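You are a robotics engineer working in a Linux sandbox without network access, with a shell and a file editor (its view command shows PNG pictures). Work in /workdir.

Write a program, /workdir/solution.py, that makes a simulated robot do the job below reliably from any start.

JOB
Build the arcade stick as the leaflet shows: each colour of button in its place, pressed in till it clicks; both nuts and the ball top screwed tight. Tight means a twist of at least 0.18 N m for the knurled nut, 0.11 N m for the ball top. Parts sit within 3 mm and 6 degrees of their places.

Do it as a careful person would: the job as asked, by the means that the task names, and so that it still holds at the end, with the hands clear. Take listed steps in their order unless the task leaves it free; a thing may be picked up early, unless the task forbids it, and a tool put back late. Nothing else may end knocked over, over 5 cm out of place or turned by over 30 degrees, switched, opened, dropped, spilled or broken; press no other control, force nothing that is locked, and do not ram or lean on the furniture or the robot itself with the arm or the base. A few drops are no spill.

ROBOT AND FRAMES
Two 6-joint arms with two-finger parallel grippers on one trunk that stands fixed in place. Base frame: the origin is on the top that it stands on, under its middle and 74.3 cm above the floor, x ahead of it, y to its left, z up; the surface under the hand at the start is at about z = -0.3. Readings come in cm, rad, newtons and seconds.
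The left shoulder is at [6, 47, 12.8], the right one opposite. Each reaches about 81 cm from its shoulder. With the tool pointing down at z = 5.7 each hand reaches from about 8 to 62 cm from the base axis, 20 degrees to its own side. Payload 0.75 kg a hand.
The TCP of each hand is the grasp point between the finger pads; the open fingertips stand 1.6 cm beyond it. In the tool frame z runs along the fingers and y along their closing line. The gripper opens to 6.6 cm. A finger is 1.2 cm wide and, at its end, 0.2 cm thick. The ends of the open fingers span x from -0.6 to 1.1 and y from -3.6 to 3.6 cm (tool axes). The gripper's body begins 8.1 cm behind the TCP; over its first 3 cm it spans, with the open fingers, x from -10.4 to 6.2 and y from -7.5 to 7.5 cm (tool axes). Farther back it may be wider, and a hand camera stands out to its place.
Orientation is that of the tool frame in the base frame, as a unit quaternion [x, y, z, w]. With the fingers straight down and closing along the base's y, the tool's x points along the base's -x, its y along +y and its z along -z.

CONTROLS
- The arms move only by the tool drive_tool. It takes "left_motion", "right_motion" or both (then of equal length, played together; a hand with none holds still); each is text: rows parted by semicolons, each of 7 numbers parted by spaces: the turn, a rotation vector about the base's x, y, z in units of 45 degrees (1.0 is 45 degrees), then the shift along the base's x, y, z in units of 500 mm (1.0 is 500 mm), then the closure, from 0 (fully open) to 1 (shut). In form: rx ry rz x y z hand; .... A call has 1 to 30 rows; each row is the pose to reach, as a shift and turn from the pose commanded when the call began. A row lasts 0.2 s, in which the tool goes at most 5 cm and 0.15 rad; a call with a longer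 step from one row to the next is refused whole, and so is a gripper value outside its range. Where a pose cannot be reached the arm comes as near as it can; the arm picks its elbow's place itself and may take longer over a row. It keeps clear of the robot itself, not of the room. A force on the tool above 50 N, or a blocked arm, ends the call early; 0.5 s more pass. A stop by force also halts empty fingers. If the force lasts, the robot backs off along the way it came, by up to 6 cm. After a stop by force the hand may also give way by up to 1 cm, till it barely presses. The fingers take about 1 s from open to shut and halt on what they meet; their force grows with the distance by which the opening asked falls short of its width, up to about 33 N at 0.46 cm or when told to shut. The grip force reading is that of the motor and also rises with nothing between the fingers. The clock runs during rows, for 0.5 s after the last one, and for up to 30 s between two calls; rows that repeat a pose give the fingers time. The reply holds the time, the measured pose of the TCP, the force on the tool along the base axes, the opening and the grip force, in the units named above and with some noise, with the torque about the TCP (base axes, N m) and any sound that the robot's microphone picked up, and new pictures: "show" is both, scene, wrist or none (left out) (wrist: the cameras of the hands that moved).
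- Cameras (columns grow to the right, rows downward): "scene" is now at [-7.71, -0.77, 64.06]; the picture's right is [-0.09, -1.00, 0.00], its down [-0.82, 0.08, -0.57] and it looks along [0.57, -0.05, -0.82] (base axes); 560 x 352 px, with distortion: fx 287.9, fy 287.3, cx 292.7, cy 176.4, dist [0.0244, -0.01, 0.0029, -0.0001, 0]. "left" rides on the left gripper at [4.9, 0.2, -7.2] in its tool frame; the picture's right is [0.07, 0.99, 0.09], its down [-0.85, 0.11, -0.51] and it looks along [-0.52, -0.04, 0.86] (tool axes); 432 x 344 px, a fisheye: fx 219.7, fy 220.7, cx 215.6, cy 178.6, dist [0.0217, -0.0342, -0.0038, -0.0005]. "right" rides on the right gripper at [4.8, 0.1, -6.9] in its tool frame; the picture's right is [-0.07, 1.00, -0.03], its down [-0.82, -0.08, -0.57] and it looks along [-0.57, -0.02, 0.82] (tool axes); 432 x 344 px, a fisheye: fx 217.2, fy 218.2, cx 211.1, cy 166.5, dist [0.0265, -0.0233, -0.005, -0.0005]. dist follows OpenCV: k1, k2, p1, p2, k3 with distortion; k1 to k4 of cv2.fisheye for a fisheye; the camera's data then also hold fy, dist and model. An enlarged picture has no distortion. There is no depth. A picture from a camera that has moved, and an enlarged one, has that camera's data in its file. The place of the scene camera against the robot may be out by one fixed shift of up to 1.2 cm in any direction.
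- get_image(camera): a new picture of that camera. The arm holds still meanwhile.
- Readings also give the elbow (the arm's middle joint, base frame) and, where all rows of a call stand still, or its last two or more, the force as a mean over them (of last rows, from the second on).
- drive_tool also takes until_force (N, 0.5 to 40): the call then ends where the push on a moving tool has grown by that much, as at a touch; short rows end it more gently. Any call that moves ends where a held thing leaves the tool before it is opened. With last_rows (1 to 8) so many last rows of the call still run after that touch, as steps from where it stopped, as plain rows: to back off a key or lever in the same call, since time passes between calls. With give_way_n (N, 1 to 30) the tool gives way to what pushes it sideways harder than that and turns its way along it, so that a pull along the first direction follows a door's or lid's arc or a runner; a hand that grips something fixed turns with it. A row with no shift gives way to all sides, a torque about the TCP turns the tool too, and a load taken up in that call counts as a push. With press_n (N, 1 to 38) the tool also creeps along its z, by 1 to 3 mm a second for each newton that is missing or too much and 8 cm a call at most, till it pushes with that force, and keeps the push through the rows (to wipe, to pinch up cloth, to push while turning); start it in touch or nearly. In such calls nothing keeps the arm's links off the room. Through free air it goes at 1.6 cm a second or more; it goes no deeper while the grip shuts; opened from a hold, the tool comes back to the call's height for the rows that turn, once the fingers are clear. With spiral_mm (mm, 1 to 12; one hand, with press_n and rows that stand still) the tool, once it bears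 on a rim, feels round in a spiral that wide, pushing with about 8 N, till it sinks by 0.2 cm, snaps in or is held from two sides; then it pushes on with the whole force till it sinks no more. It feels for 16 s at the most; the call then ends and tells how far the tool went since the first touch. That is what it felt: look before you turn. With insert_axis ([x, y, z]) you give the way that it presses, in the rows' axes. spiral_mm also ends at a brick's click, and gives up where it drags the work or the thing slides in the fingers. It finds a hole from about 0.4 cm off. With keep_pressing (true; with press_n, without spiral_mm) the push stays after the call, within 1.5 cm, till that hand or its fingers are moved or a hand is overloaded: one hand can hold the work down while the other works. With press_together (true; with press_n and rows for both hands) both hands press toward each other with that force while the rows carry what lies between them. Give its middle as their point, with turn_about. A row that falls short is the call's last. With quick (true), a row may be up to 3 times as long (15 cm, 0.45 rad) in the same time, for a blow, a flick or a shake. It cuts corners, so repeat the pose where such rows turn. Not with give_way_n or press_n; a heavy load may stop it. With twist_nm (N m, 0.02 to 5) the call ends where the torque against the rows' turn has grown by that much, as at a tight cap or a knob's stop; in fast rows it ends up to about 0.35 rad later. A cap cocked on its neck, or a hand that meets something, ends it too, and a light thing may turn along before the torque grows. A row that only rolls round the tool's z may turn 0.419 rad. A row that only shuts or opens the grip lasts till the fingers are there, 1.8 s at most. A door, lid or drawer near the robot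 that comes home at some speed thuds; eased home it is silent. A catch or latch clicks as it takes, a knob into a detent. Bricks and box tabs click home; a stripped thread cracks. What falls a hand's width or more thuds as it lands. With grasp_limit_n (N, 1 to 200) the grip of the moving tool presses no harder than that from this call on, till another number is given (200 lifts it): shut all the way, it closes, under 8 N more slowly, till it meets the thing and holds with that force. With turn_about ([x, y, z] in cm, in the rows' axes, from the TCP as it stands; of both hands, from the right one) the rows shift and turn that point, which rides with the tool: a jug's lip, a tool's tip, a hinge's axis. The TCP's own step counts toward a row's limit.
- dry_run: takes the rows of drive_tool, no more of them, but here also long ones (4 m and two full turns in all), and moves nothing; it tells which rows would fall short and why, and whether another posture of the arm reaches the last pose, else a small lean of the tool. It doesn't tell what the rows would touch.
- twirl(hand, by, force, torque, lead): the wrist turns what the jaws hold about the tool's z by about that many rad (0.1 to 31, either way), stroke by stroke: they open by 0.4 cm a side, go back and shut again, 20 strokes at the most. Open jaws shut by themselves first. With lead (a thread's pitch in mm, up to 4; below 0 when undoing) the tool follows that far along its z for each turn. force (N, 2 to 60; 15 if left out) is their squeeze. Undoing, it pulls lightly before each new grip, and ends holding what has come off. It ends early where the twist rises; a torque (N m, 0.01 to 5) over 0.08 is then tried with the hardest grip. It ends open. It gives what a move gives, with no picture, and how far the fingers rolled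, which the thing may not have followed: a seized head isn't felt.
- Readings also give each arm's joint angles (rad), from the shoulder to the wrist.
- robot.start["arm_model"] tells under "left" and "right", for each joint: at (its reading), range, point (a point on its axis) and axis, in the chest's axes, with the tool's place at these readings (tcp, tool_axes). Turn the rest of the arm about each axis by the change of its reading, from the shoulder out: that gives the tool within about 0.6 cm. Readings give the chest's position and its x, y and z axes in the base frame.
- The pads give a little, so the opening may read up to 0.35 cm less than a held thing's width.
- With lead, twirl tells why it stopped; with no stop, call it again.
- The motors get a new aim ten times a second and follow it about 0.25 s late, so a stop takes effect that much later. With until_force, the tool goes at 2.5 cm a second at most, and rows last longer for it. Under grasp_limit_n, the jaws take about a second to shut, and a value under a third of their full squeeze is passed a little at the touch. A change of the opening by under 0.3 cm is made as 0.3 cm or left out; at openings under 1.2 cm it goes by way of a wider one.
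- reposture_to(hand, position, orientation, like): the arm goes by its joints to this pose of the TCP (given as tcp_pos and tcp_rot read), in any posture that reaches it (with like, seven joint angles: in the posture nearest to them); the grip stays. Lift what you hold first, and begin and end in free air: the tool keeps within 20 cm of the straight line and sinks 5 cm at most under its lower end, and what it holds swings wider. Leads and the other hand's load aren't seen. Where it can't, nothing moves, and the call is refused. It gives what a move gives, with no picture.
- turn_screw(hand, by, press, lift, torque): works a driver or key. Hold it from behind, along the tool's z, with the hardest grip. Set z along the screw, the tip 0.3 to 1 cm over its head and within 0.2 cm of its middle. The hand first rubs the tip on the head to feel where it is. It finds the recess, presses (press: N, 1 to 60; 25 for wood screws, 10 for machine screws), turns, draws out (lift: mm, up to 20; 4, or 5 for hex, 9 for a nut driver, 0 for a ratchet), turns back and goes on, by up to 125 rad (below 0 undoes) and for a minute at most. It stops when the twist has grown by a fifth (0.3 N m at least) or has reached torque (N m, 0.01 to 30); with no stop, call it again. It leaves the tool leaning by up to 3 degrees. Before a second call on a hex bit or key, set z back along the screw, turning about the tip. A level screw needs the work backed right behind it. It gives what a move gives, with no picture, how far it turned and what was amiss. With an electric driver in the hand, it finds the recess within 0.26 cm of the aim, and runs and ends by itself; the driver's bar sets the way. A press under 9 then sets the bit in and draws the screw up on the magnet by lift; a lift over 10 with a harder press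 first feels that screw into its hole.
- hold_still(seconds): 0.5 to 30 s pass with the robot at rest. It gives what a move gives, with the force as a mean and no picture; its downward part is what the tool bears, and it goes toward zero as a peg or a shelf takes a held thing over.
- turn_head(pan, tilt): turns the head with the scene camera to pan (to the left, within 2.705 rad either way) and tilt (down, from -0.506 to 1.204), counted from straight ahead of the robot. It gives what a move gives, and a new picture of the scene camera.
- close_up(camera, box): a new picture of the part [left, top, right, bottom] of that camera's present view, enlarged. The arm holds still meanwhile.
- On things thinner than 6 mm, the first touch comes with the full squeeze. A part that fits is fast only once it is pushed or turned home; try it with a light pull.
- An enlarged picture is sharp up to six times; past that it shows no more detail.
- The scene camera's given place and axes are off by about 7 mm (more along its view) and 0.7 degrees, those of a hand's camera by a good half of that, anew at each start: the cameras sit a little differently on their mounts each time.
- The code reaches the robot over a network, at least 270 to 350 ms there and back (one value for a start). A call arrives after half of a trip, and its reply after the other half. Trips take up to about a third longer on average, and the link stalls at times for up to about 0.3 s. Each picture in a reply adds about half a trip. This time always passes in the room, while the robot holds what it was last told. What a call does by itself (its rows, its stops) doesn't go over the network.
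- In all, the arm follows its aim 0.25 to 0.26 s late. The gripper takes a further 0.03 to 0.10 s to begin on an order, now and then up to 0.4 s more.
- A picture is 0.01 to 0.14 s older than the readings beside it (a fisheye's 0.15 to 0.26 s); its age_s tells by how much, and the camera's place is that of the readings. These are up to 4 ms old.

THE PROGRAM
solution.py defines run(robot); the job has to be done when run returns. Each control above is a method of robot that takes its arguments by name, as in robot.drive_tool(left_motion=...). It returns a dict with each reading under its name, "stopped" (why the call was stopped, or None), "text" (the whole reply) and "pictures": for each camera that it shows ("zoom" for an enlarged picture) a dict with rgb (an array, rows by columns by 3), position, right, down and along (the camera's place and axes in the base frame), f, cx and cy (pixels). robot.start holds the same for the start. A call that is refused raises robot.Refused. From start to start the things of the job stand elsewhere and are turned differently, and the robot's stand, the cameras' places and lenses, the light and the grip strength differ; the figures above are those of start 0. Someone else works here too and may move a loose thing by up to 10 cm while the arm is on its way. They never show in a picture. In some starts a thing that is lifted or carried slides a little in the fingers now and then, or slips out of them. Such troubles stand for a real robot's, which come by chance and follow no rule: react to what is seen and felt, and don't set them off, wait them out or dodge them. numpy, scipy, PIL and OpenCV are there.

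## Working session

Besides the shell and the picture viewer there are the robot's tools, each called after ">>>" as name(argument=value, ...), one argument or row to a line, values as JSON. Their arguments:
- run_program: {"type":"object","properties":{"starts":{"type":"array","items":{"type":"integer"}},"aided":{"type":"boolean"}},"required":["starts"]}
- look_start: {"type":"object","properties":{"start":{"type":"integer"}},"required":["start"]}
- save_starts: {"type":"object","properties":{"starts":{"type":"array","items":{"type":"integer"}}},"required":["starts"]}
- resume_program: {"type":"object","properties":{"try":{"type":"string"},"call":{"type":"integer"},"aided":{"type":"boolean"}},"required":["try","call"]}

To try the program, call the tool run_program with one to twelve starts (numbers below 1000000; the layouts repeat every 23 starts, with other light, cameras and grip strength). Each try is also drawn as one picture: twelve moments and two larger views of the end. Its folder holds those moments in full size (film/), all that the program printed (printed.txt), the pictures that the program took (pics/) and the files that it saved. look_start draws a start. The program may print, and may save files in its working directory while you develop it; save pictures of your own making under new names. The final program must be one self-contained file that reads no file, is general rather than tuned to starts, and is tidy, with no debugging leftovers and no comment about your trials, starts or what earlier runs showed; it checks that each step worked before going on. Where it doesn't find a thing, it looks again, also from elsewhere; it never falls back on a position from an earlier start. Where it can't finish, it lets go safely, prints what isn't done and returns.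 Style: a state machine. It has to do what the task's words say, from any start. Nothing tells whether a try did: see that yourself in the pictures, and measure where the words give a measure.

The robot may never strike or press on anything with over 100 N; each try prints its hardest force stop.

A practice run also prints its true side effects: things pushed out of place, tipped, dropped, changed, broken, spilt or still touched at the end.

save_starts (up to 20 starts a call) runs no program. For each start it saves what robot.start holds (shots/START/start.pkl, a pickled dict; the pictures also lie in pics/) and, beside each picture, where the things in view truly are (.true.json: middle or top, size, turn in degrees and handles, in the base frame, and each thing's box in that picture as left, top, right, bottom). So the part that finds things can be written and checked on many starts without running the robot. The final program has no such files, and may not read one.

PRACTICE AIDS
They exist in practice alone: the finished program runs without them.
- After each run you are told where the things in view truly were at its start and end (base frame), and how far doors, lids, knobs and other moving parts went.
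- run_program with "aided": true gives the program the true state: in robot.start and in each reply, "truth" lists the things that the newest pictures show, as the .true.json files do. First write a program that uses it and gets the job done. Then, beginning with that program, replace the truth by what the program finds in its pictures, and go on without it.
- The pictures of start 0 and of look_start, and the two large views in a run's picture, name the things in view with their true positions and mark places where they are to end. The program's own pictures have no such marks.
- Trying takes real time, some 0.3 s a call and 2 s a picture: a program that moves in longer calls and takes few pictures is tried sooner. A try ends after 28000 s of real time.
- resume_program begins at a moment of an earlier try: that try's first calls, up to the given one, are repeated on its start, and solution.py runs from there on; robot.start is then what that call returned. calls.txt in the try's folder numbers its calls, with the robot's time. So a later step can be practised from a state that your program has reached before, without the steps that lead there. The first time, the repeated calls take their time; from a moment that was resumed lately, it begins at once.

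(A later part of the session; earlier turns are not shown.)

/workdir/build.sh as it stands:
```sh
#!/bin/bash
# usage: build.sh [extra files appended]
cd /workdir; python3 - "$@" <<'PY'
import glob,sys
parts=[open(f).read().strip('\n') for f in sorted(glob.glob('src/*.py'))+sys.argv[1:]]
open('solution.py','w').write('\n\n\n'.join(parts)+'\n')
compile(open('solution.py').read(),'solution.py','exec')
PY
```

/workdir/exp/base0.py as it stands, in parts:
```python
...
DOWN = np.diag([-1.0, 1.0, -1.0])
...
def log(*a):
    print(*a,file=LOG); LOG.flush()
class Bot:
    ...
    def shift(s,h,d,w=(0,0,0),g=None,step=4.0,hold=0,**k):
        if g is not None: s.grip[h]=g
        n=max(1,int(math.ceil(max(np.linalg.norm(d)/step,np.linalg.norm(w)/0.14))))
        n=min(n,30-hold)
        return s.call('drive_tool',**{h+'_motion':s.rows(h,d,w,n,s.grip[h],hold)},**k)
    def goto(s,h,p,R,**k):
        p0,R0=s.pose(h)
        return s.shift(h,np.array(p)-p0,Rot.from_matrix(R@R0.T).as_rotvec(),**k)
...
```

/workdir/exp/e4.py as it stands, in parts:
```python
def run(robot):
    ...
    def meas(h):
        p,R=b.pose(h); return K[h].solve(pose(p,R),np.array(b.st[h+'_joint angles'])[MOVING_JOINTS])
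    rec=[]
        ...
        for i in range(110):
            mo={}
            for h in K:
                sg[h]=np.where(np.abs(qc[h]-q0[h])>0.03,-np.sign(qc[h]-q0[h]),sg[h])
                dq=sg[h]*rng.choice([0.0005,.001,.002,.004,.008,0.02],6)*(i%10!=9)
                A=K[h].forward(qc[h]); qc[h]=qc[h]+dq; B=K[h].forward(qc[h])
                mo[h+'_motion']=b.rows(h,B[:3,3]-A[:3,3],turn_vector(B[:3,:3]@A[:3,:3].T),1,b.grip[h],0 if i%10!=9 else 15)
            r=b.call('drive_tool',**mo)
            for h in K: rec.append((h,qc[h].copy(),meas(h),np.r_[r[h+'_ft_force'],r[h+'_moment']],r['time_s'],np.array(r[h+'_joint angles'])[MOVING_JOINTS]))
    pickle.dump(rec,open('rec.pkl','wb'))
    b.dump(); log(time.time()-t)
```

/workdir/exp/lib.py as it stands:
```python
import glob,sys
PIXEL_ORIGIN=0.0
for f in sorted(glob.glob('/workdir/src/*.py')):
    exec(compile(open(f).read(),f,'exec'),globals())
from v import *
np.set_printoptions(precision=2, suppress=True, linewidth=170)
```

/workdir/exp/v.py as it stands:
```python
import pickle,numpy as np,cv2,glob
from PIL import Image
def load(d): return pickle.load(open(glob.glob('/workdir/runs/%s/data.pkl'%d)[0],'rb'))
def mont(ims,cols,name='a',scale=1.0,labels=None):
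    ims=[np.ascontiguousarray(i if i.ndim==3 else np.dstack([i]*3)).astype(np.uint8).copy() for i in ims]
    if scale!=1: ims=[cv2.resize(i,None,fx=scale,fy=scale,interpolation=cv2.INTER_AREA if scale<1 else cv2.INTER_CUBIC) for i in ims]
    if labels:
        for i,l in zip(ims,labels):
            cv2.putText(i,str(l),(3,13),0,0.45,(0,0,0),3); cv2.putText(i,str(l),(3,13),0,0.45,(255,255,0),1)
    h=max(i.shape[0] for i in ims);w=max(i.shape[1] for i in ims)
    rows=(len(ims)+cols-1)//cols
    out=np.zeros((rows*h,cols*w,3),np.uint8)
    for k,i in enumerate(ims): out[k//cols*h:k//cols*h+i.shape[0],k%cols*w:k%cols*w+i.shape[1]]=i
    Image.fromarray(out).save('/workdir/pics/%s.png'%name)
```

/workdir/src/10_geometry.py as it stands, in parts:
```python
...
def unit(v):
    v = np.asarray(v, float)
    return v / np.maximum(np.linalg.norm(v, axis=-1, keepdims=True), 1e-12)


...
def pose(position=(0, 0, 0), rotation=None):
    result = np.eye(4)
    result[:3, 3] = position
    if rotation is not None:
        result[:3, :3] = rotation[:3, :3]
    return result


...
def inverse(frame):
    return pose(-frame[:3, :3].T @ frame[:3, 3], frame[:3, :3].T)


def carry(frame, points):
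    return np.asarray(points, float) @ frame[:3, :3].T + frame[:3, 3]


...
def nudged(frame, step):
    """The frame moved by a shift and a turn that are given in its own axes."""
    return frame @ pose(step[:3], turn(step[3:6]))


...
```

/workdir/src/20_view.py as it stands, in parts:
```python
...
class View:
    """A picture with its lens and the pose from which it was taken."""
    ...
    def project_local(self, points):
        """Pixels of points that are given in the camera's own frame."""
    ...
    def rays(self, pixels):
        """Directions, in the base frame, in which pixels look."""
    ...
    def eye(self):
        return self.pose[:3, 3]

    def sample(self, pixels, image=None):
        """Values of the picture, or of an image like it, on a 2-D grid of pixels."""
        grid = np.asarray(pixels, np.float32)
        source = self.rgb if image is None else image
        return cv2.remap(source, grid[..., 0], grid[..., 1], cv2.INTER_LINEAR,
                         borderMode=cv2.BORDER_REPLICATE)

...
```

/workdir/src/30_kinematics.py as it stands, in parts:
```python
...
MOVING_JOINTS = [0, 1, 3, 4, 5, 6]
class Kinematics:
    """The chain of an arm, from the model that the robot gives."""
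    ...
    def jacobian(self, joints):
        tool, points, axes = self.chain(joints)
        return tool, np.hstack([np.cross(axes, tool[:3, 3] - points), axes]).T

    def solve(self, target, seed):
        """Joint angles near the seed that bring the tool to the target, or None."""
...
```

>>> run_program(
  starts=[6,14,9],
)

```text
start 6: the program ran to its end; ended at 189 s after 140 calls; force stops 0; side effects: none; picture: runs/007_start6/film.png
truly, at the start (base frame, cm): arcade stick case middle [30.5, -1.2, 2.9], turned -85.0 degrees; joystick unit middle [7.8, 29.6, 3.5], turned 154.0 degrees; square gate middle [18.1, 25.7, -0.2], turned 9.0 degrees; mounting plate middle [34.7, 28.8, 1.3], turned -103.0 degrees; dust washer middle [30.9, 20.9, 1.0], turned 110.0 degrees; shaft sleeve middle [11.2, 15.5, 0.9], turned -84.0 degrees; knurled nut middle [15.9, 37.9, 0.1], turned -149.0 degrees; knurled nut middle [5.1, 16.0, 0.1], turned 65.0 degrees; ball top middle [19.5, -33.7, 1.0], turned -126.0 degrees; large arcade button middle [45.2, -25.2, 0.9], turned -119.0 degrees; large arcade button middle [12.1, -15.5, 0.9], turned -65.0 degrees; large arcade button middle [30.4, -37.9, 0.9], turned -75.0 degrees; large arcade button middle [32.1, -25.8, 0.9], turned -58.0 degrees; large arcade button middle [16.2, -24.4, 0.9], turned 26.0 degrees; large arcade button middle [46.7, -14.6, 0.9], turned 133.0 degrees; large arcade button middle [39.6, -45.2, 0.9], turned 164.0 degrees
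truly, at the end (base frame, cm): arcade stick case middle [30.5, -1.2, 2.9], turned -85.0 degrees; square gate middle [18.1, 25.7, -0.2], turned 9.0 degrees; mounting plate middle [34.7, 28.8, 1.3], turned -103.0 degrees; dust washer middle [30.9, 20.9, 1.0], turned 110.0 degrees; shaft sleeve middle [11.2, 15.5, 0.9], turned -84.0 degrees; knurled nut middle [15.9, 37.9, 0.1], turned -149.0 degrees; ball top middle [19.5, -33.7, 1.0], turned -126.0 degrees; large arcade button middle [45.2, -25.2, 0.9], turned -119.0 degrees; large arcade button middle [12.1, -15.5, 0.9], turned -65.0 degrees; large arcade button middle [30.4, -37.9, 0.9], turned -75.0 degrees; large arcade button middle [32.1, -25.8, 0.9], turned -58.0 degrees; large arcade button middle [16.2, -24.4, 0.9], turned 26.0 degrees; large arcade button middle [46.7, -14.6, 0.9], turned 133.0 degrees; large arcade button middle [39.6, -45.2, 0.9], turned 164.0 degrees; large arcade button middle [11.2, -27.8, 0.9], turned 89.0 degrees; small arcade button middle [36.0, -35.9, 0.9], turned 93.0 degrees

start 14: the program ran to its end; ended at 184 s after 140 calls; force stops 0; side effects: none; picture: runs/007_start14/film.png
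truly, at the start (base frame, cm): arcade stick case middle [33.3, -2.9, 3.1], turned -91.0 degrees; joystick unit middle [18.0, 20.8, 3.7], turned -133.0 degrees; square gate middle [21.5, 41.5, 0.1], turned -77.0 degrees; mounting plate middle [37.4, 27.6, 1.5], turned -90.0 degrees; dust washer middle [33.6, 19.5, 1.2], turned -90.0 degrees; shaft sleeve middle [47.9, 7.1, 1.2], turned -169.0 degrees; knurled nut middle [50.4, 32.4, 0.4], turned 85.0 degrees; knurled nut middle [32.7, 46.0, 0.4], turned -87.0 degrees; ball top middle [9.7, 29.0, 1.3], turned 39.0 degrees; large arcade button middle [18.2, -3.2, 1.2], turned 157.0 degrees; large arcade button middle [32.7, -31.6, 1.2], turned -97.0 degrees; large arcade button middle [42.6, -50.0, 1.2], turned 15.0 degrees; large arcade button middle [43.3, -32.1, 1.2], turned 150.0 degrees; large arcade button middle [15.3, 11.8, 1.2], turned 67.0 degrees; large arcade button middle [9.4, -25.0, 1.2], turned 54.0 degrees; large arcade button middle [12.0, -17.2, 1.2], turned -86.0 degrees
truly, at the end (base frame, cm): arcade stick case middle [33.3, -2.9, 3.1], turned -91.0 degrees; joystick unit middle [18.0, 20.8, 3.7], turned -133.0 degrees; square gate middle [21.5, 41.5, 0.1], turned -77.0 degrees; mounting plate middle [37.4, 27.6, 1.5], turned -90.0 degrees; dust washer middle [33.6, 19.5, 1.2], turned -90.0 degrees; shaft sleeve middle [47.9, 7.1, 1.2], turned -169.0 degrees; knurled nut middle [50.4, 32.4, 0.4], turned 85.0 degrees; knurled nut middle [32.7, 46.0, 0.4], turned -87.0 degrees; ball top middle [9.7, 29.0, 1.3], turned 39.0 degrees; large arcade button middle [18.2, -3.2, 1.2], turned 157.0 degrees; large arcade button middle [32.7, -31.6, 1.2], turned -97.0 degrees; large arcade button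 middle [42.6, -50.0, 1.2], turned 15.0 degrees; large arcade button middle [43.3, -32.1, 1.2], turned 150.0 degrees; large arcade button middle [15.3, 11.8, 1.2], turned 67.0 degrees; large arcade button middle [9.4, -25.0, 1.2], turned 54.0 degrees; large arcade button middle [12.0, -17.2, 1.2], turned -86.0 degrees

start 9: the program ran to its end; ended at 178 s after 140 calls; force stops 0; side effects: none; picture: runs/007_start9/film.png
truly, at the start (base frame, cm): arcade stick case middle [32.5, -11.4, 2.7], turned -88.0 degrees; joystick unit middle [20.1, 31.9, 3.4], turned -5.0 degrees; square gate middle [15.7, 9.0, -0.4], turned 123.0 degrees; mounting plate middle [37.1, 20.1, 1.1], turned 55.0 degrees; dust washer middle [32.6, 11.5, 0.7], turned -71.0 degrees; shaft sleeve middle [38.1, 33.8, 0.7], turned 45.0 degrees; knurled nut middle [7.6, 31.2, -0.1], turned -173.0 degrees; knurled nut middle [16.7, -0.5, -0.1], turned 21.0 degrees; ball top middle [13.6, -30.3, 0.8], turned -26.0 degrees; large arcade button middle [48.4, -39.4, 0.7], turned 5.0 degrees; large arcade button middle [15.8, -15.5, 0.7], turned 141.0 degrees; large arcade button middle [30.5, 33.3, 0.7], turned -131.0 degrees; large arcade button middle [19.7, -47.5, 0.7], turned -13.0 degrees; large arcade button middle [29.8, -54.2, 0.7], turned 166.0 degrees; large arcade button middle [19.8, -35.1, 0.7], turned -43.0 degrees; large arcade button middle [37.9, -37.7, 0.7], turned -81.0 degrees
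truly, at the end (base frame, cm): arcade stick case middle [32.5, -11.4, 2.7], turned -88.0 degrees; joystick unit middle [20.1, 31.9, 3.4], turned -5.0 degrees; square gate middle [15.7, 9.0, -0.4], turned 123.0 degrees; mounting plate middle [37.1, 20.1, 1.1], turned 55.0 degrees; dust washer middle [32.6, 11.5, 0.7], turned -71.0 degrees; shaft sleeve middle [38.1, 33.8, 0.7], turned 45.0 degrees; knurled nut middle [7.6, 31.2, -0.1], turned -173.0 degrees; knurled nut middle [16.7, -0.5, -0.1], turned 21.0 degrees; ball top middle [13.6, -30.3, 0.8], turned -26.0 degrees; large arcade button middle [48.4, -39.4, 0.7], turned 5.0 degrees; large arcade button middle [15.8, -15.5, 0.7], turned 141.0 degrees; large arcade button middle [30.5, 33.3, 0.7], turned -131.0 degrees; large arcade button middle [19.7, -47.5, 0.7], turned -13.0 degrees; large arcade button middle [29.8, -54.2, 0.7], turned 166.0 degrees; large arcade button middle [19.8, -35.1, 0.7], turned -43.0 degrees; large arcade button middle [37.9, -37.7, 0.7], turned -81.0 degrees
```

```bash
cd /workdir; cat runs/007_*/log.txt; cd exp; python3 -c "
from v import *
D=load('007_start14')
mont([d['pic']['rgb'] for d in D if d['tag'] in('fright',)]+[d['pic']['rgb'][:,60:492] for d in D if d['tag'] in('sidez',)],4)
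import matplotlib; print(matplotlib.__version__)
"
```

```text
152.8487663269043
158.10123324394226
152.3275592327118Traceback (most recent call last):
  File "<string>", line 5, in <module>
    import matplotlib; print(matplotlib.__version__)
    ^^^^^^^^^^^^^^^^^
ModuleNotFoundError: No module named 'matplotlib'
```

View /workdir/pics/a.png

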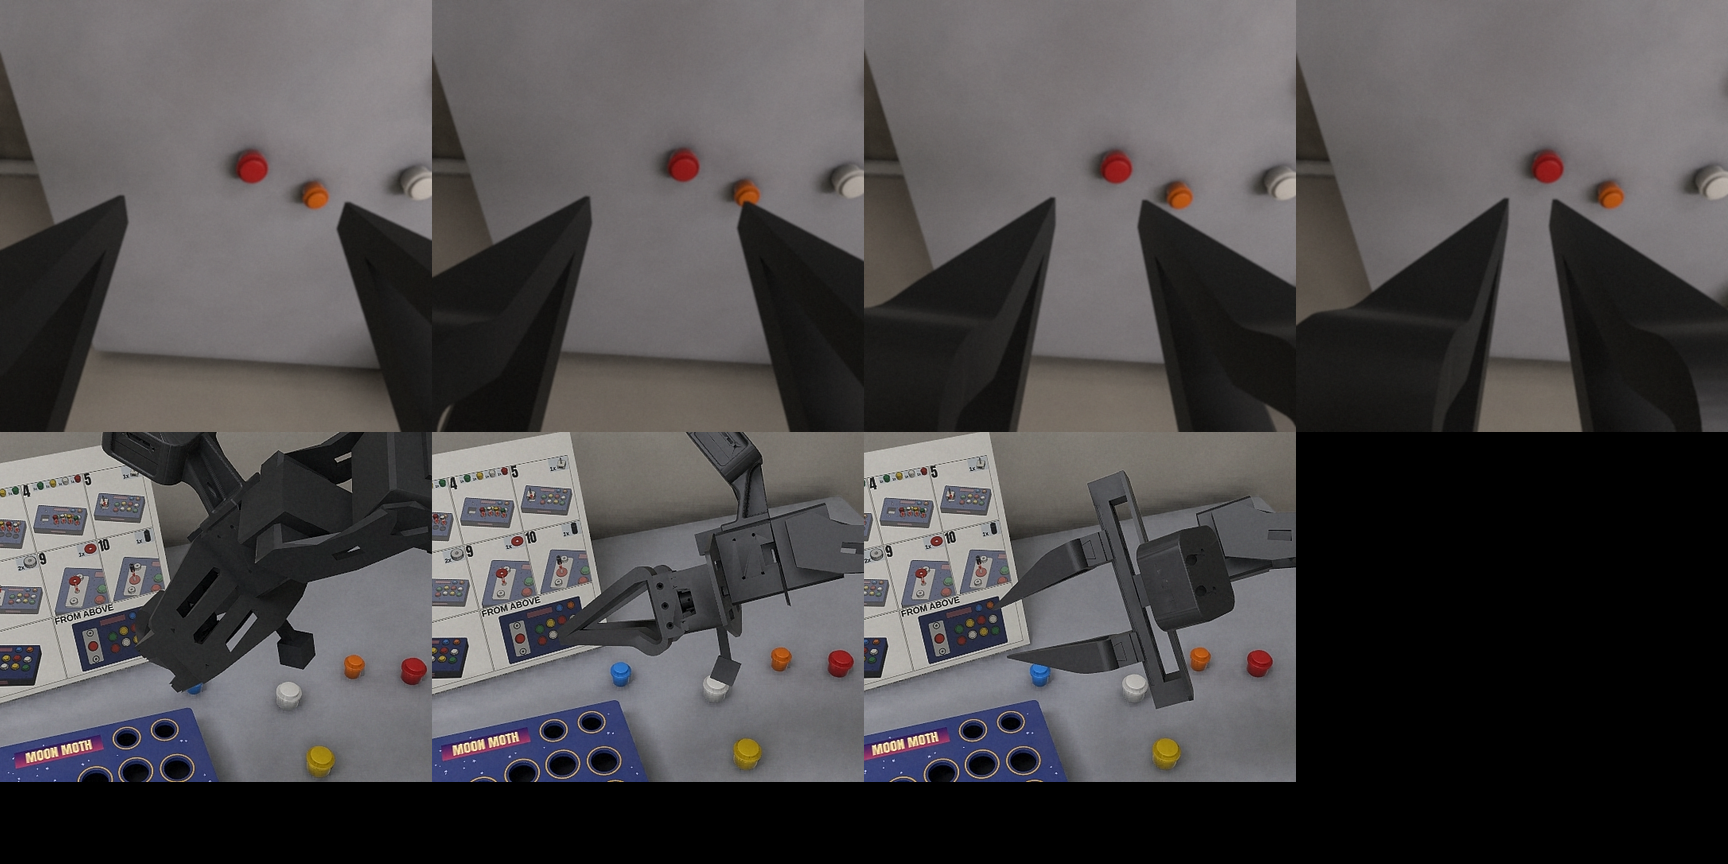

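```bash
cd /workdir/exp; cat > g4.py <<'EOF'
from lib import *
np.set_printoptions(precision=1)
ims=[]
for run in('007_start6','007_start14','007_start9'):
    rec=pickle.load(open(f'../runs/{run}/rec.pkl','rb')); S=pickle.load(open('../shots/%s/start.pkl'%run[9:],'rb'))
    for h in('left','right'):
        K=Kinematics(S['arm_model'][h],S['chest position'])
        R=[r for r in rec if r[0]==h]; qc=np.array([r[1] for r in R]); q=np.array([r[2] for r in R]); e=(qc-q)*1e3; dq=np.diff(q,axis=0,prepend=q[:1])*1e3
        tau=np.array([(K.jacobian(r[2])[1]*np.array([.01]*3+[1]*3)[:,None]).T@r[3] for r in R])
        up=[e[dq[:,j]>3,j] for j in range(6)]; dn=[e[dq[:,j]<-3,j] for j in range(6)]
        print(run,h,'half band',np.array([(np.mean(u)-np.mean(d))/2 for u,d in zip(up,dn)]),'sd',np.array([(np.std(u)+np.std(d))/2 for u,d in zip(up,dn)]),'Kp',np.array([np.polyfit(e[:,j]/1e3,tau[:,j],1)[0] for j in range(6)]))
        if run=='007_start6':
            for j in range(6):
                im=np.full((260,280,3),255,np.uint8); c=(np.mean(up[j])+np.mean(dn[j]))/2
                P=np.stack([140+(qc[:,j]-qc[:,j].mean())*2600,130-(e[:,j]-c)*10],1).astype(np.int32)
                for k in range(-10,11,5): cv2.line(im,(0,130+k*10),(280,130+k*10),(220,220,220))
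                cv2.polylines(im,[P],False,(150,150,255))
                for i,p in enumerate(P): cv2.circle(im,tuple(map(int,p)),2,(255,0,0) if i%10==9 else (0,0,0),-1)
                ims.append(im)
mont(ims,6)
EOF
python3 g4.py
cat > g5.py <<'EOF'
from lib import *
# finger outline: fit lines to the dark silhouette, intersect, back-project on the plane y = +-width/2
def corners(v,M,w,side):
    g=v.rgb.mean(2); 
    tip=v.project_local(carry(inverse(M),[0,side*(w/2+.5),0])); 
    dark=(cv2.GaussianBlur(g,(0,0),.8)<0.5*(np.percentile(g,15)+np.percentile(g,75))).astype('u1')
    dark[-90:]=0
    cs=[c[:,0].astype(float) for c in cv2.findContours(dark,0,1)[0] if cv2.pointPolygonTest(c,tuple(tip),False)>0]
    return cs[0] if cs else None
im=np.full((700,700,3),255,np.uint8)
ims=[]
for run in('007_start6','007_start14','007_start9'):
    D=load(run)
    for h in('left','right'):
        im=np.full((300,280,3),255,np.uint8)
        for k in range(-3,4): cv2.line(im,(140+50*k,0),(140+50*k,300),(220,)*3); cv2.line(im,(0,150+50*k),(280,150+50*k),(220,)*3)
        for d,col in zip([d for d in D if d['tag']=='f'+h],[(255,0,0),(0,160,0),(0,0,255)]):
            v=View(d['pic']); st=d['st']; M=inverse(pose(st[h+'_tcp_pos'],Rotation.from_quat(st[h+'_tcp_rot']).as_matrix()))@v.told; w=st[h+'_gripper_width']
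            v.pose=M
            for side in(-1,1):
                c=corners(v,M,w,side)
                if c is None: continue
                r=v.rays(c); P=v.eye+r*((side*w/2-v.eye[1])/r[:,1:2])
                for p in P:
                    if abs(p[0])<3 and abs(p[2])<3: cv2.circle(im,(int(140+50*p[0]),int(150-50*p[2])),0,col if side>0 else tuple(x//2 for x in col))
        ims.append(im); print(run,h,M[:3,3],np.degrees(Rotation.from_matrix(M[:3,:3]).as_euler('yxz')))
mont(ims,6,'b')
EOF
python3 g5.py
```

```text
007_start6 left half band [ 1.3 11.2  8.   2.   2.9  0.7] sd [3.  4.  2.3 2.3 2.7 3.8] Kp [ -15.   -74.7 -216.8  -15.   -92.2   -1.7]
007_start6 right half band [ 2.7 20.5  5.9  2.4  2.8  2. ] sd [1.7 7.9 5.9 2.3 4.2 2.9] Kp [ -38.2  -42.4 -198.7  -23.5  -59.2   -3. ]
007_start14 left half band [ 2.  15.2  7.9  2.4  3.7  2.6] sd [3.3 2.5 2.2 2.7 2.8 4.1] Kp [ -11.1  -71.5 -216.3  -13.8  -83.    -2.2]
007_start14 right half band [ 2.6 20.2  3.4  2.7  2.   2.1] sd [1.4 3.3 4.6 2.4 5.3 3.1] Kp [ -63.3  -53.3 -205.3  -17.6 -153.3   -3.5]
007_start9 left half band [ 2.4 12.3  7.8  2.1  2.6  1.3] sd [3.4 3.1 3.3 2.5 2.6 4.1] Kp [ -24.7  -70.5 -196.   -15.   -64.6   -2.7]
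007_start9 right half band [ 3.4 19.4  1.1  2.4  1.   2.5] sd [1.6 9.1 6.4 2.3 5.3 3. ] Kp [ -29.6  -27.4 -108.8  -14.7 -107.6   -3.7]
007_start6 left [ 4.77 -0.35 -6.82] [ -0.47 -32.07  87.2 ]
007_start6 right [ 4.55  0.23 -6.74] [ -1.39 -38.37  92.06]
007_start14 left [ 4.41 -0.28 -6.72] [ -2.58 -39.5   82.28]
007_start14 right [ 5.6  -0.28 -7.04] [ -1.51 -38.22  87.04]
007_start9 left [ 4.43 -0.51 -6.83] [  1.08 -34.22  84.83]
007_start9 right [ 4.88 -0.21 -7.03] [  2.11 -38.26 100.51]
```

View /workdir/pics/a.png

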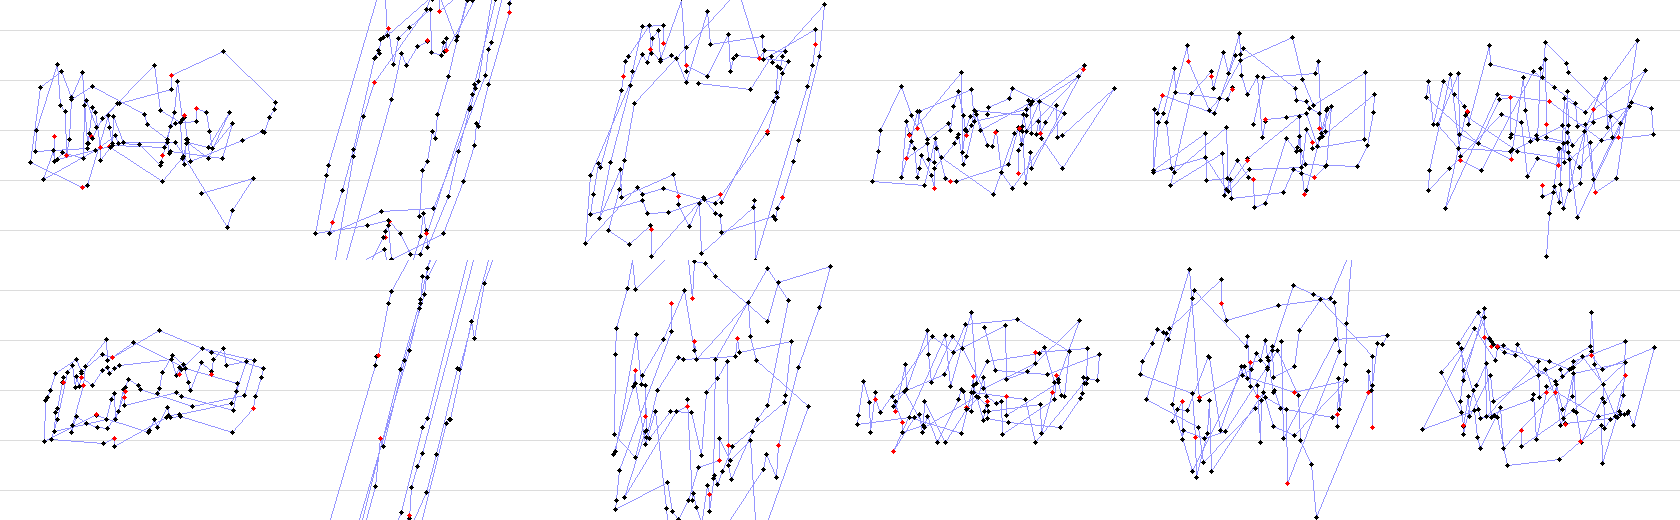

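View /workdir/pics/b.png

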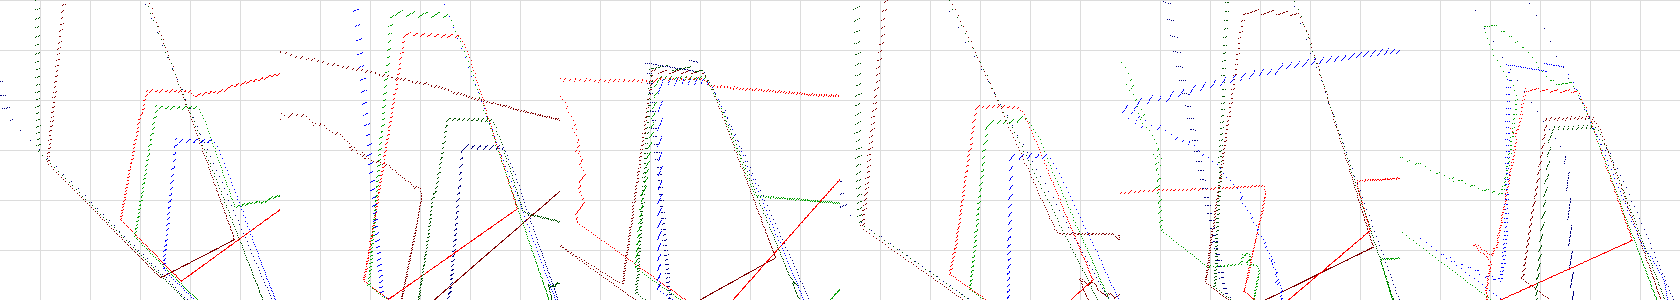

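```bash
cd /workdir/exp; cat > g4.py <<'EOF'
from lib import *
np.set_printoptions(precision=1,floatmode='fixed',sign=' ')
run='007_start6';h='left'
rec=pickle.load(open(f'../runs/{run}/rec.pkl','rb')); S=pickle.load(open('../shots/%s/start.pkl'%run[9:],'rb'))
K=Kinematics(S['arm_model'][h],S['chest position'])
R=[r for r in rec if r[0]==h]; qc=np.array([r[1] for r in R]); q=np.array([r[2] for r in R]); e=(qc-q)*1e3; dq=np.diff(q,axis=0,prepend=q[:1])*1e3;dc=np.diff(qc,axis=0,prepend=qc[:1])*1e3
qe=np.array([r[5] for r in R])
tau=np.array([(K.jacobian(r[2])[1]*np.array([.01]*3+[1]*3)[:,None]).T@r[3] for r in R])
for i in range(10,42):
    print(i,' | '.join('%5.1f %5.1f %3.0f %5.2f'%(dc[i,j],dq[i,j],(qe[i,j]-qe[i-1,j])*1e3,-tau[i,j]) for j in (0,2,4,5)))
print(((qc-qe)*1e3).std(0),e.std(0),((q-qe)*1e3).std(0))
EOF
python3 g4.py
```

```text
10 -20.0 -18.7 -18  0.04 |  -2.0  -1.0   0 -2.55 |  -8.0  -8.9  -9 -1.35 |  -4.0 -10.8  -8 -0.01
11   2.0   1.3   0  0.01 |  -1.0   0.2   0 -2.50 |  -4.0  -1.7   0 -1.42 |  -2.0   3.9   0 -0.06
12   8.0   8.6   9  0.30 |  -0.5  -0.8  -2 -2.97 | -20.0 -19.4 -21 -1.70 |  -4.0  -3.3   0 -0.01
13   0.5  -4.7  -3 -0.18 | -20.0 -18.4 -17 -2.73 |  -0.5  -2.4  -1 -1.28 |  -0.5  -6.9  -6  0.01
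14   0.5  -0.0   0  0.04 |  -0.5  -2.2  -2 -2.25 |  -2.0  -0.3  -2 -1.18 |  -0.5  -4.0  -6 -0.06
15   4.0   6.7   5  0.16 |  -2.0  -2.3  -2 -1.87 |  -1.0  -5.2  -5 -0.05 |  -1.0   6.1   6  0.00
16   8.0   5.5   5  0.37 |  -4.0  -5.4  -7 -1.67 | -20.0 -16.8 -16 -0.36 |  -0.5  -2.4  -1 -0.02
17   1.0   1.1   2  0.26 |  -0.5  -0.7   0 -0.69 |   8.0  -1.2  -2  0.47 | -20.0 -20.9 -23 -0.00
18  20.0  18.5  17  0.22 | -20.0 -14.1 -14 -1.85 |   8.0   5.8   7  0.21 |  -0.5  -0.2  -2 -0.03
19   0.0  -1.4   0  0.01 |   0.0  -2.7  -3 -1.92 |   0.0   0.5   0  0.02 |   0.0  -4.0   0 -0.04
20  20.0  17.7  19  0.20 |  -0.5  -0.9   0 -2.21 |   0.5   1.7   2 -0.13 |  -4.0  -3.8  -3 -0.05
21  20.0  25.1  23  0.06 |  -8.0  -6.2  -6 -1.94 |   4.0   0.4   0  0.18 |  -8.0  -3.6  -7 -0.00
22  -0.5   0.2   0 -0.09 |  -8.0  -9.4 -10 -1.87 |   2.0   4.1   5  0.21 | -20.0 -24.6 -25 -0.02
23  -2.0  -1.2   0  0.14 |   4.0  -0.2   0 -0.17 |   4.0  -0.0   0  0.68 |   0.5  -1.2   0  0.02
24  -2.0  -0.5   0  0.14 |   2.0  -0.8   0 -0.23 |   1.0   5.2   5  0.62 |   2.0   6.3   7 -0.03
25  -0.5  -0.6  -2 -0.31 |   4.0  -1.7  -2  0.55 |   2.0   3.9   2  0.04 |   4.0  -0.3  -1  0.01
26  -8.0  -7.1  -7 -0.27 |  20.0  14.3  12  1.61 |   4.0   2.2   5  0.45 |   4.0   5.3   7  0.02
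27 -20.0 -17.9 -19 -0.23 |  20.0  14.1  18  1.88 |   2.0   8.1   4  0.67 |   4.0   5.2   3 -0.03
28  -2.0  -6.4  -5  0.20 |   8.0  15.0  14  1.00 |   1.0  -0.6   1  0.01 |   1.0   1.6   2  0.01
29   0.0  -0.2   0 -0.07 |   0.0  -0.0   0  1.01 |   0.0  -0.2   0  0.17 |   0.0  -0.2   0  0.01
30  -1.0  -0.6   0  0.33 |   2.0   1.2   0  1.14 |   8.0   7.8   9  0.39 |   0.5   1.8   5  0.02
31  -2.0  -5.8  -5 -0.41 |   8.0   8.1   7  1.60 |   8.0   7.7   7  0.43 |   8.0   0.1   0 -0.01
32  -1.0   2.1   0  0.12 |  -1.0  -0.5   0  0.52 |   4.0   7.3   7  0.36 |   0.5   2.4   0  0.00
33  -4.0  -0.5   0 -0.33 |  -1.0   0.2   0  1.23 |   1.0   0.2   0  0.66 |  20.0  21.3  19  0.06
34 -20.0 -20.1 -18 -0.35 |  -1.0  -1.3   0  2.10 |   2.0   1.3   0  0.60 |   1.0  -2.6   2  0.05
35  -1.0  -2.8  -5 -0.08 |  -0.5   2.1   2  1.84 |   0.5  -1.6   0  1.21 |   8.0  10.2   9  0.04
36  -0.5  -1.7   0 -0.07 |  -1.0  -0.0   0  1.88 |   0.5   0.3   2  1.28 |   1.0   1.9   2  0.01
37  -8.0  -1.0  -2 -0.08 | -20.0  -9.9  -9 -2.16 |  -8.0   0.2  -2 -0.38 |  20.0  25.1  24 -0.01
38  -2.0  -1.8  -1 -0.21 |  -0.5  -1.3  -2 -2.19 |  -1.0  -0.6   0 -0.41 |  -1.0   0.3   0 -0.02
39   0.0   0.0  -2 -0.23 |   0.0  -0.0   0 -2.15 |   0.0  -0.0   0 -0.43 |   0.0   0.0   0  0.00
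40 -20.0 -22.5 -21 -0.20 | -20.0 -18.2 -17 -2.22 |  -1.0  -3.7  -5 -0.60 |  -2.0  -2.0  -2 -0.03
41   4.0  -3.5  -4 -0.10 |  -8.0  -7.9  -9 -2.65 | -20.0 -19.8 -18 -1.10 |  -1.0  -3.1  -3  0.03
[ 2.9  9.8  7.6  2.7  4.3  4.0] [ 3.0  9.8  7.6  2.9  4.4  4.2] [ 1.0  0.9  0.8  1.0  1.0  1.4]
```

```bash
cd /workdir; cat > exp/e5.py <<'EOF'
def run(robot):
    b=Bot(robot); t=time.time(); h='left'
    np.set_printoptions(precision=1, suppress=True, linewidth=200)
    K=Kinematics(robot.start['arm_model'][h],robot.start['chest position'])
    def meas():
        p,R=b.pose(h); return K.solve(pose(p,R),np.array(b.st[h+'_joint angles'])[MOVING_JOINTS])
    b.goto(h,[28,47,15],DOWN)
    def test(name,d,w,n=12,**k):
        b.goto(h,[28,43,15],DOWN); b.shift(h,[0,1,0],hold=3)
        Q=[meas()]; t0=b.st['time_s']
        for i in range(n): b.shift(h,d,w,**k); Q.append(meas())
        dq=np.diff(Q,axis=0)*1e3
        log(name,'%.1fs'%((b.st['time_s']-t0)/n),'waist',dq[:,0],'roll',dq[:,5])
    test('tiny',[0,.001,0],[0,0,0])
    test('tinyrot',[0,0,0],[0,0,1e-5])
    test('0.5mm',[0,.05,0],[0,0,0])
    test('1mm',[0,.1,0],[0,0,0])
    test('2mm',[0,.2,0],[0,0,0])
    test('5mm',[0,.5,0],[0,0,0])
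    test('5mm hold',[0,.5,0],[0,0,0],hold=2)
    test('5mm 10rows',[0,.5,0],[0,0,0],step=0.05)
    test('rot2',[0,0,0],[0,0,.002])
    test('rot10',[0,0,0],[0,0,.01])
    test('rot10 hold',[0,0,0],[0,0,.01],hold=2)
    def rep(n,r): log(n,r['time_s'],r[h+'_tcp_pos'],r[h+'_ft_force'],r['stopped'],[l for l in r['text'].split('\n') if not l.startswith(('left_','right_','chest','head','time_s','left joints'))])
    rep('go',b.goto(h,[45,55,5],DOWN,g=0.9))
    rep('down',b.shift(h,[0,0,-1.5]))
    rep('touch',b.shift(h,[0,0,-4],step=.3,until_force=5))
    rep('still',b.shift(h,[0,0,0]))
    for i in range(6): rep('up.4',b.shift(h,[0,0,.4]))
    rep('touch from rest after up',b.shift(h,[0,0,-4],step=.3,until_force=5))
    rep('press',b.shift(h,[0,0,0],hold=8,press_n=15))
    rep('still',b.shift(h,[0,0,0]))
    rep('press',b.shift(h,[0,0,0],hold=8,press_n=30))
    rep('spiral',b.shift(h,[0,0,0],hold=3,press_n=10,spiral_mm=3))
    for i in range(5): rep('up1',b.shift(h,[0,0,1]))
EOF
./build.sh exp/base0.py exp/e5.py
```

```text
(no output)
```

>>> run_program(
  starts=[6],
  aided=true,
)

```text
start 6: the program ran to its end; ended at 249 s after 175 calls; force stops 0; side effects: none; picture: runs/008_start6/film.png
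truly, at the start (base frame, cm): arcade stick case middle [30.5, -1.2, 2.9], turned -85.0 degrees; joystick unit middle [7.8, 29.6, 3.5], turned 154.0 degrees; square gate middle [18.1, 25.7, -0.2], turned 9.0 degrees; mounting plate middle [34.7, 28.8, 1.3], turned -103.0 degrees; dust washer middle [30.9, 20.9, 1.0], turned 110.0 degrees; shaft sleeve middle [11.2, 15.5, 0.9], turned -84.0 degrees; knurled nut middle [15.9, 37.9, 0.1], turned -149.0 degrees; knurled nut middle [5.1, 16.0, 0.1], turned 65.0 degrees; ball top middle [19.5, -33.7, 1.0], turned -126.0 degrees; large arcade button middle [45.2, -25.2, 0.9], turned -119.0 degrees; large arcade button middle [12.1, -15.5, 0.9], turned -65.0 degrees; large arcade button middle [30.4, -37.9, 0.9], turned -75.0 degrees; large arcade button middle [32.1, -25.8, 0.9], turned -58.0 degrees; large arcade button middle [16.2, -24.4, 0.9], turned 26.0 degrees; large arcade button middle [46.7, -14.6, 0.9], turned 133.0 degrees; large arcade button middle [39.6, -45.2, 0.9], turned 164.0 degrees
truly, at the end (base frame, cm): arcade stick case middle [30.5, -1.2, 2.9], turned -85.0 degrees; joystick unit middle [7.8, 29.6, 3.5], turned 154.0 degrees; square gate middle [18.1, 25.7, -0.2], turned 9.0 degrees; mounting plate middle [34.7, 28.8, 1.3], turned -103.0 degrees; dust washer middle [30.9, 20.9, 1.0], turned 110.0 degrees; shaft sleeve middle [11.2, 15.5, 0.9], turned -84.0 degrees; knurled nut middle [15.9, 37.9, 0.1], turned -149.0 degrees; knurled nut middle [5.1, 16.0, 0.1], turned 65.0 degrees; ball top middle [19.5, -33.7, 1.0], turned -126.0 degrees; large arcade button middle [45.2, -25.2, 0.9], turned -119.0 degrees; large arcade button middle [12.1, -15.5, 0.9], turned -65.0 degrees; large arcade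 button middle [30.4, -37.9, 0.9], turned -75.0 degrees; large arcade button middle [32.1, -25.8, 0.9], turned -58.0 degrees; large arcade button middle [16.2, -24.4, 0.9], turned 26.0 degrees; large arcade button middle [46.7, -14.6, 0.9], turned 133.0 degrees; large arcade button middle [39.6, -45.2, 0.9], turned 164.0 degrees
```

```bash
cd /workdir; cat runs/008_*/log.txt
```

```text
tiny 1.1s waist [ 0.   0.   0.   0.   0.   0.   0.   0.   0.   0.  -0.5  0. ] roll [ 0.   0.   0.   0.   0.   0.   0.   0.   0.   0.  -0.5  0. ]
tinyrot 1.0s waist [0. 0. 0. 0. 0. 0. 0. 0. 0. 0. 0. 0.] roll [0. 0. 0. 0. 0. 0. 0. 0. 0. 0. 0. 0.]
0.5mm 1.1s waist [-3.8  0.  -3.1  0.   0.  -4.2 -0.4 -4.5 -3.6  0.  -4.2  0. ] roll [-3.8  0.  -3.1  0.   0.  -4.3 -0.4 -4.5 -3.6  0.  -4.2  0. ]
1mm 1.1s waist [-3.6 -6.9 -3.7 -3.1 -8.2 -3.6 -2.6 -3.7 -6.3 -3.2 -5.  -4.9] roll [-5.6 -6.9 -3.7 -3.1 -6.2 -3.6 -4.7 -3.7 -6.3 -3.2 -5.  -4.9]
2mm 1.1s waist [ -6.9 -11.5  -8.2  -8.4  -7.7 -13.2  -6.   -2.5 -13.6 -12.2  -7.2 -10.4] roll [ -6.9 -13.5  -6.3  -8.5  -9.2 -13.2  -4.   -2.4 -15.6 -12.8  -5.2 -12.4]
5mm 1.1s waist [-25.9 -19.7 -23.8 -20.9 -24.  -22.2 -22.7 -23.1 -21.8 -25.9 -24.  -18.3] roll [-28.4 -17.7 -23.7 -22.9 -24.  -20.2 -22.7 -25.1 -21.7 -25.9 -24.  -18.3]
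5mm hold 1.4s waist [-23.3 -19.2 -21.5 -23.2 -21.4 -21.7 -23.1 -22.2 -24.5 -21.3 -22.6 -22.8] roll [-23.3 -19.2 -21.4 -23.2 -21.4 -21.7 -23.6 -22.2 -24.4 -21.3 -22.6 -23.3]
5mm 10rows 2.9s waist [-29.9 -18.  -24.5 -22.7 -20.3 -26.2 -21.2 -20.3 -26.6 -26.3 -19.  -22.6] roll [-29.8 -18.  -24.5 -22.7 -20.3 -26.2 -21.2 -20.3 -27.1 -26.3 -19.  -22.6]
rot2 1.1s waist [-0.9 -1.3 -1.   0.   0.   1.9 -0.2 -1.2  0.   0.   0.   1.8] roll [-0.9 -1.3  3.5  2.   0.   1.9 -0.3  6.3  0.   0.   0.  10.3]
rot10 1.0s waist [-0.7  0.  -0.  -2.8 -0.  -0.  -0.  -0.  -2.3 -0.  -0.  -0. ] roll [ 3.1  8.  10.   3.2 16.   6.  16.   6.   3.7 17.9  6.   8.1]
rot10 hold 1.5s waist [ 0.4 -0.  -0.  -0.  -0.  -0.  -0.   0.   7.4 -1.8  0.6  2.4] roll [ 8.4  6.   8.  16.   6.   8.  16.1  8.  17.5  7.6  8.8 16.3]
go 205.9 [44.43, 54.81, 4.92] [-9.7, -1.7, 0.3] None []
down 207.0 [45.07, 54.99, 3.81] [2.7, 0.7, 3.7] None []
touch 210.4 [45.2, 54.99, 0.93] [-2.5, 0.6, 4.2] stopped in row 13 (left hand): the force on the tool changed by as much as was asked; the commanded pose now lies on the row's line, as far along as the tool got ["stopped in row 13 (left hand): the force on the tool changed by as much as was asked; the commanded pose now lies on the row's line, as far along as the tool got"]
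still 211.4 [45.2, 54.99, 0.93] [-2.5, -0.8, 5.2] None []
up.4 212.4 [45.07, 54.95, 0.97] [-3.6, -1.6, -2.9] None []
up.4 213.5 [44.89, 54.93, 0.96] [-1.7, 0.0, -4.3] None []
up.4 214.6 [44.74, 54.91, 1.03] [-3.7, -0.1, -7.2] None []
up.4 215.6 [44.79, 54.93, 1.37] [-2.2, -0.2, -6.7] None []
up.4 216.7 [44.77, 54.91, 1.78] [-0.9, -1.2, -6.7] None []
up.4 217.7 [44.81, 54.91, 2.28] [-2.2, -0.1, -6.7] None []
touch from rest after up 219.8 [45.42, 55.02, 2.27] [-0.5, 0.3, -0.1] stopped in row 6 (left hand): the force on the tool changed by as much as was asked; the commanded pose now lies on the row's line, as far along as the tool got ["stopped in row 6 (left hand): the force on the tool changed by as much as was asked; the commanded pose now lies on the row's line, as far along as the tool got"]
press 222.4 [45.55, 55.06, 0.96] [-2.8, -2.2, 14.8] None []
still 223.5 [45.55, 55.05, 0.96] [-0.7, -2.3, 14.8] None []
press 226.3 [45.54, 55.06, 0.95] [-6.2, -1.1, 30.0] None []
spiral 243.3 [45.56, 55.07, 0.97] [-13.5, -5.5, 15.1] None ['the left tool went since the first touch: [0.01, 0.01, 0.0]']
up1 244.4 [45.26, 55.11, 1.04] [-9.8, -2.6, -0.2] None []
up1 245.5 [45.21, 55.21, 1.34] [-5.6, -3.1, -4.3] None []
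up1 246.5 [45.02, 55.13, 1.75] [-2.4, -0.5, -6.1] None []
up1 247.6 [44.98, 55.19, 2.68] [-2.1, 0.0, -6.4] None []
up1 248.8 [45.0, 55.2, 3.71] [-1.6, -1.1, -6.6] None []
```

```bash
cd /workdir/exp; cat > g4.py <<'EOF'
from lib import *
for run in('007_start6','007_start14','007_start9'):
    rec=pickle.load(open(f'../runs/{run}/rec.pkl','rb')); S=pickle.load(open('../shots/%s/start.pkl'%run[9:],'rb'))
    for h in('left','right'):
        K=Kinematics(S['arm_model'][h],S['chest position'])
        R=[r for r in rec if r[0]==h]; qc=np.array([r[1] for r in R]); q=np.array([r[2] for r in R]); e=(qc-q)*1e3; dq=np.diff(q,axis=0,prepend=q[:1])*1e3
        tau=-np.array([(K.jacobian(r[2])[1]*np.array([.01]*3+[1]*3)[:,None]).T@r[3] for r in R])
        up=np.array([np.median(tau[dq[:,j]>3,j]) for j in range(6)]); dn=np.array([np.median(tau[dq[:,j]<-3,j]) for j in range(6)])
        kp=[];rs=[]
        for j in range(6):
            A=np.c_[tau[:,j],np.ones(len(q)),qc[:,1]-qc[0,1],qc[:,2]-qc[0,2]]; c=np.linalg.lstsq(A,e[:,j],rcond=None)[0]; kp.append(1e3/c[0]); rs.append(e[:,j]-A@c)
        J=K.jacobian(q[0])[1]; cart=(J@np.array(rs)).T/1e3
        print(run[4:],h[0],'fric',(up-dn)/2,'bias',(up+dn)/2,'Kp<',np.round(kp),'aim noise mm/mrad',cart.std(0)*[10,10,10,1e3,1e3,1e3])
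EOF
python3 g4.py
cat > g5.py <<'EOF'
from lib import *
# fit finger edges: inner face x=-a edge, x=+b edge, tip edge; camera mount free with prior
def crossing(v,g,px,n,reach):
    o=np.arange(-reach,reach+.01,.25); prof=v.sample(px[:,None]+n[:,None]*o[None,:,None],g)
    d=ndimage.gaussian_filter1d(prof,4,axis=1,order=1); k=d.argmax(1); return px+n*o[k][:,None],d.max(1)*4
data=[]
for run in('007_start6','007_start14','007_start9','006_start4'):
    D=load(run)
    for h in('left','right'):
        L=[]
        for d in [d for d in D if d['tag'] in('f'+h,'fingz'+h)]:
            v=View(d['pic']); st=d['st']; M=inverse(pose(st[h+'_tcp_pos'],Rotation.from_quat(st[h+'_tcp_rot']).as_matrix()))@v.told; w=st[h+'_gripper_width']
            g=v.rgb.mean(2); dark=(cv2.GaussianBlur(g,(0,0),.8)<0.5*(np.percentile(g,12)+np.percentile(g,75))).astype('u1')
            for side in(-1,1):
                tip=v.project_local(carry(inverse(M),[0.6,side*(w/2+.3),0]))
                cs=[c for c in cv2.findContours(dark,0,1)[0] if cv2.pointPolygonTest(c,tuple(tip),False)>0]
                if not cs: continue
                c=cs[0][:,0].astype(float); 
                ex=v.project_local(carry(inverse(M),[[0.45,side*w/2,1.6],[-.55,side*w/2,1.6],[-1,side*w/2,-1.5],[0.45,side*(w/2+1),1.6]]))
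                c=c[np.linalg.norm(c-ex[:2].mean(0),axis=1)<55]
                a=unit(unit(ex[0]-ex[1])+unit(ex[0]-ex[3])); b=unit(unit(ex[1]-ex[0])+unit(ex[1]-ex[2]))
                L.append((v,side,w,c[(c@a).argmax()]+a,c[(c@b).argmax()]+.5*b))
        data.append((run,h,M,L))
def res(x):
    r=[];p=[]
    for i,(run,h,M,L) in enumerate(data):
        m=x[6+6*i:12+6*i]; Mi=inverse(nudged(M,m)); p.append(m/np.array([.25,.25,.4,.005,.005,.005]))
        for v,side,w,a,b in L:
            r.append((v.project_local(carry(Mi,[[x[0],side*(w/2+x[4]),x[1]],[x[2],side*(w/2+x[5]),x[3]]]))-[a,b]).ravel())
    return np.r_[np.ravel(r),np.ravel(p)]
s=least_squares(res,np.r_[.45,1.6,-.55,1.6,np.zeros(2+6*len(data))],loss='soft_l1',f_scale=2,x_scale='jac'); x=s.x
print(x[:6],np.median(np.abs(s.fun)))
for i,(run,h,M,L) in enumerate(data): print(run,h,len(L),x[6+6*i:9+6*i],np.degrees(x[9+6*i:12+6*i]))
EOF
python3 g5.py
```

```text
start6 l fric [0.17 1.13 1.93 0.05 0.41 0.02] bias [ 0.   -0.31 -0.11 -0.02  0.04  0.  ] Kp< [296. 154. 264. 169. 242.  33.] aim noise mm/mrad [0.92 0.62 1.86 2.72 8.75 3.26]
start6 r fric [0.18 1.18 2.03 0.05 0.25 0.02] bias [-0.01 -1.22 -0.   -0.01 -0.1  -0.01] Kp< [ 357.  338.  465.   97. 1353.   31.] aim noise mm/mrad [1.06 0.93 4.47 8.31 6.29 4.24]
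start14 l fric [0.13 1.27 1.7  0.06 0.33 0.03] bias [-0.04 -0.24 -0.15 -0.06  0.07 -0.  ] Kp< [306. 143. 306. 149. 251.  19.] aim noise mm/mrad [1.03 0.7  1.85 2.69 8.77 3.78]
start14 r fric [ 0.18  0.72  2.4   0.05 -0.19  0.02] bias [ 0.05 -0.35 -0.17 -0.02  0.05 -0.  ] Kp< [ 209.  280. 1232.  129.  543.   15.] aim noise mm/mrad [1.13 0.88 4.6  8.95 6.61 4.42]
start9 l fric [0.18 1.04 1.74 0.12 0.32 0.03] bias [-0.   -0.18  0.04 -0.05  0.09  0.  ] Kp< [109. 131. 260. 193. 434.  18.] aim noise mm/mrad [1.1  0.74 1.65 2.69 7.87 3.36]
start9 r fric [ 0.22 -0.29  1.69  0.01  0.3   0.02] bias [ 0.08 -0.22  0.02  0.02  0.02  0.  ] Kp< [ 289.  213. 1894.  209.  641.   22.] aim noise mm/mrad [1.45 1.17 4.31 8.65 6.39 4.4 ]Traceback (most recent call last):
  File "/workdir/exp/g5.py", line 22, in <module>
    L.append((v,side,w,c[(c@a).argmax()]+a,c[(c@b).argmax()]+.5*b))
                         ~~~~~~~~~~~~^^
ValueError: attempt to get argmax of an empty sequence
```

```bash
cd /workdir; cat > exp/e5.py <<'EOF'
def run(robot):
    b=Bot(robot); t=time.time(); h='left'
    np.set_printoptions(precision=1, suppress=True, linewidth=200)
    def test(name,d,n=14,**k):
        b.goto(h,[26,43,15],DOWN); b.shift(h,[0,1,0],hold=3)
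        Q=[b.pose(h)[0]]
        for i in range(n): b.shift(h,[0,d/10,0],**k); Q.append(b.pose(h)[0])
        log(name,d,'y',np.diff(Q,axis=0)[:,1]*10,'|x|max',np.abs(np.diff(Q,axis=0)[:,0]).max()*10)
    for d in (.04,.09,.19,.29): test('1row',d)
    for d in (.45,.95,1.9): test('10row',d,n=8,step=d/99.9)
    test('3row',.57,n=8,step=.0191)
    b.goto(h,[26,43,15],DOWN); Q=[]
    for i in range(8):
        b.shift(h,[0,-2,0]); b.shift(h,[0,2,0],hold=2); Q.append(b.pose(h)[0]*10)
    log('repeat',(np.array(Q)-Q[0]).T)
    b.shift(h,[0,-2,0]); b.shift(h,[0,2,0]); Q=[b.pose(h)[0]*10]
    for i in range(4): b.shift(h,[0,0,0]); Q.append(b.pose(h)[0]*10)
    log('settle',(np.array(Q)-Q[0]).T)
EOF
./build.sh exp/base0.py exp/e5.py
```

```text
(no output)
```

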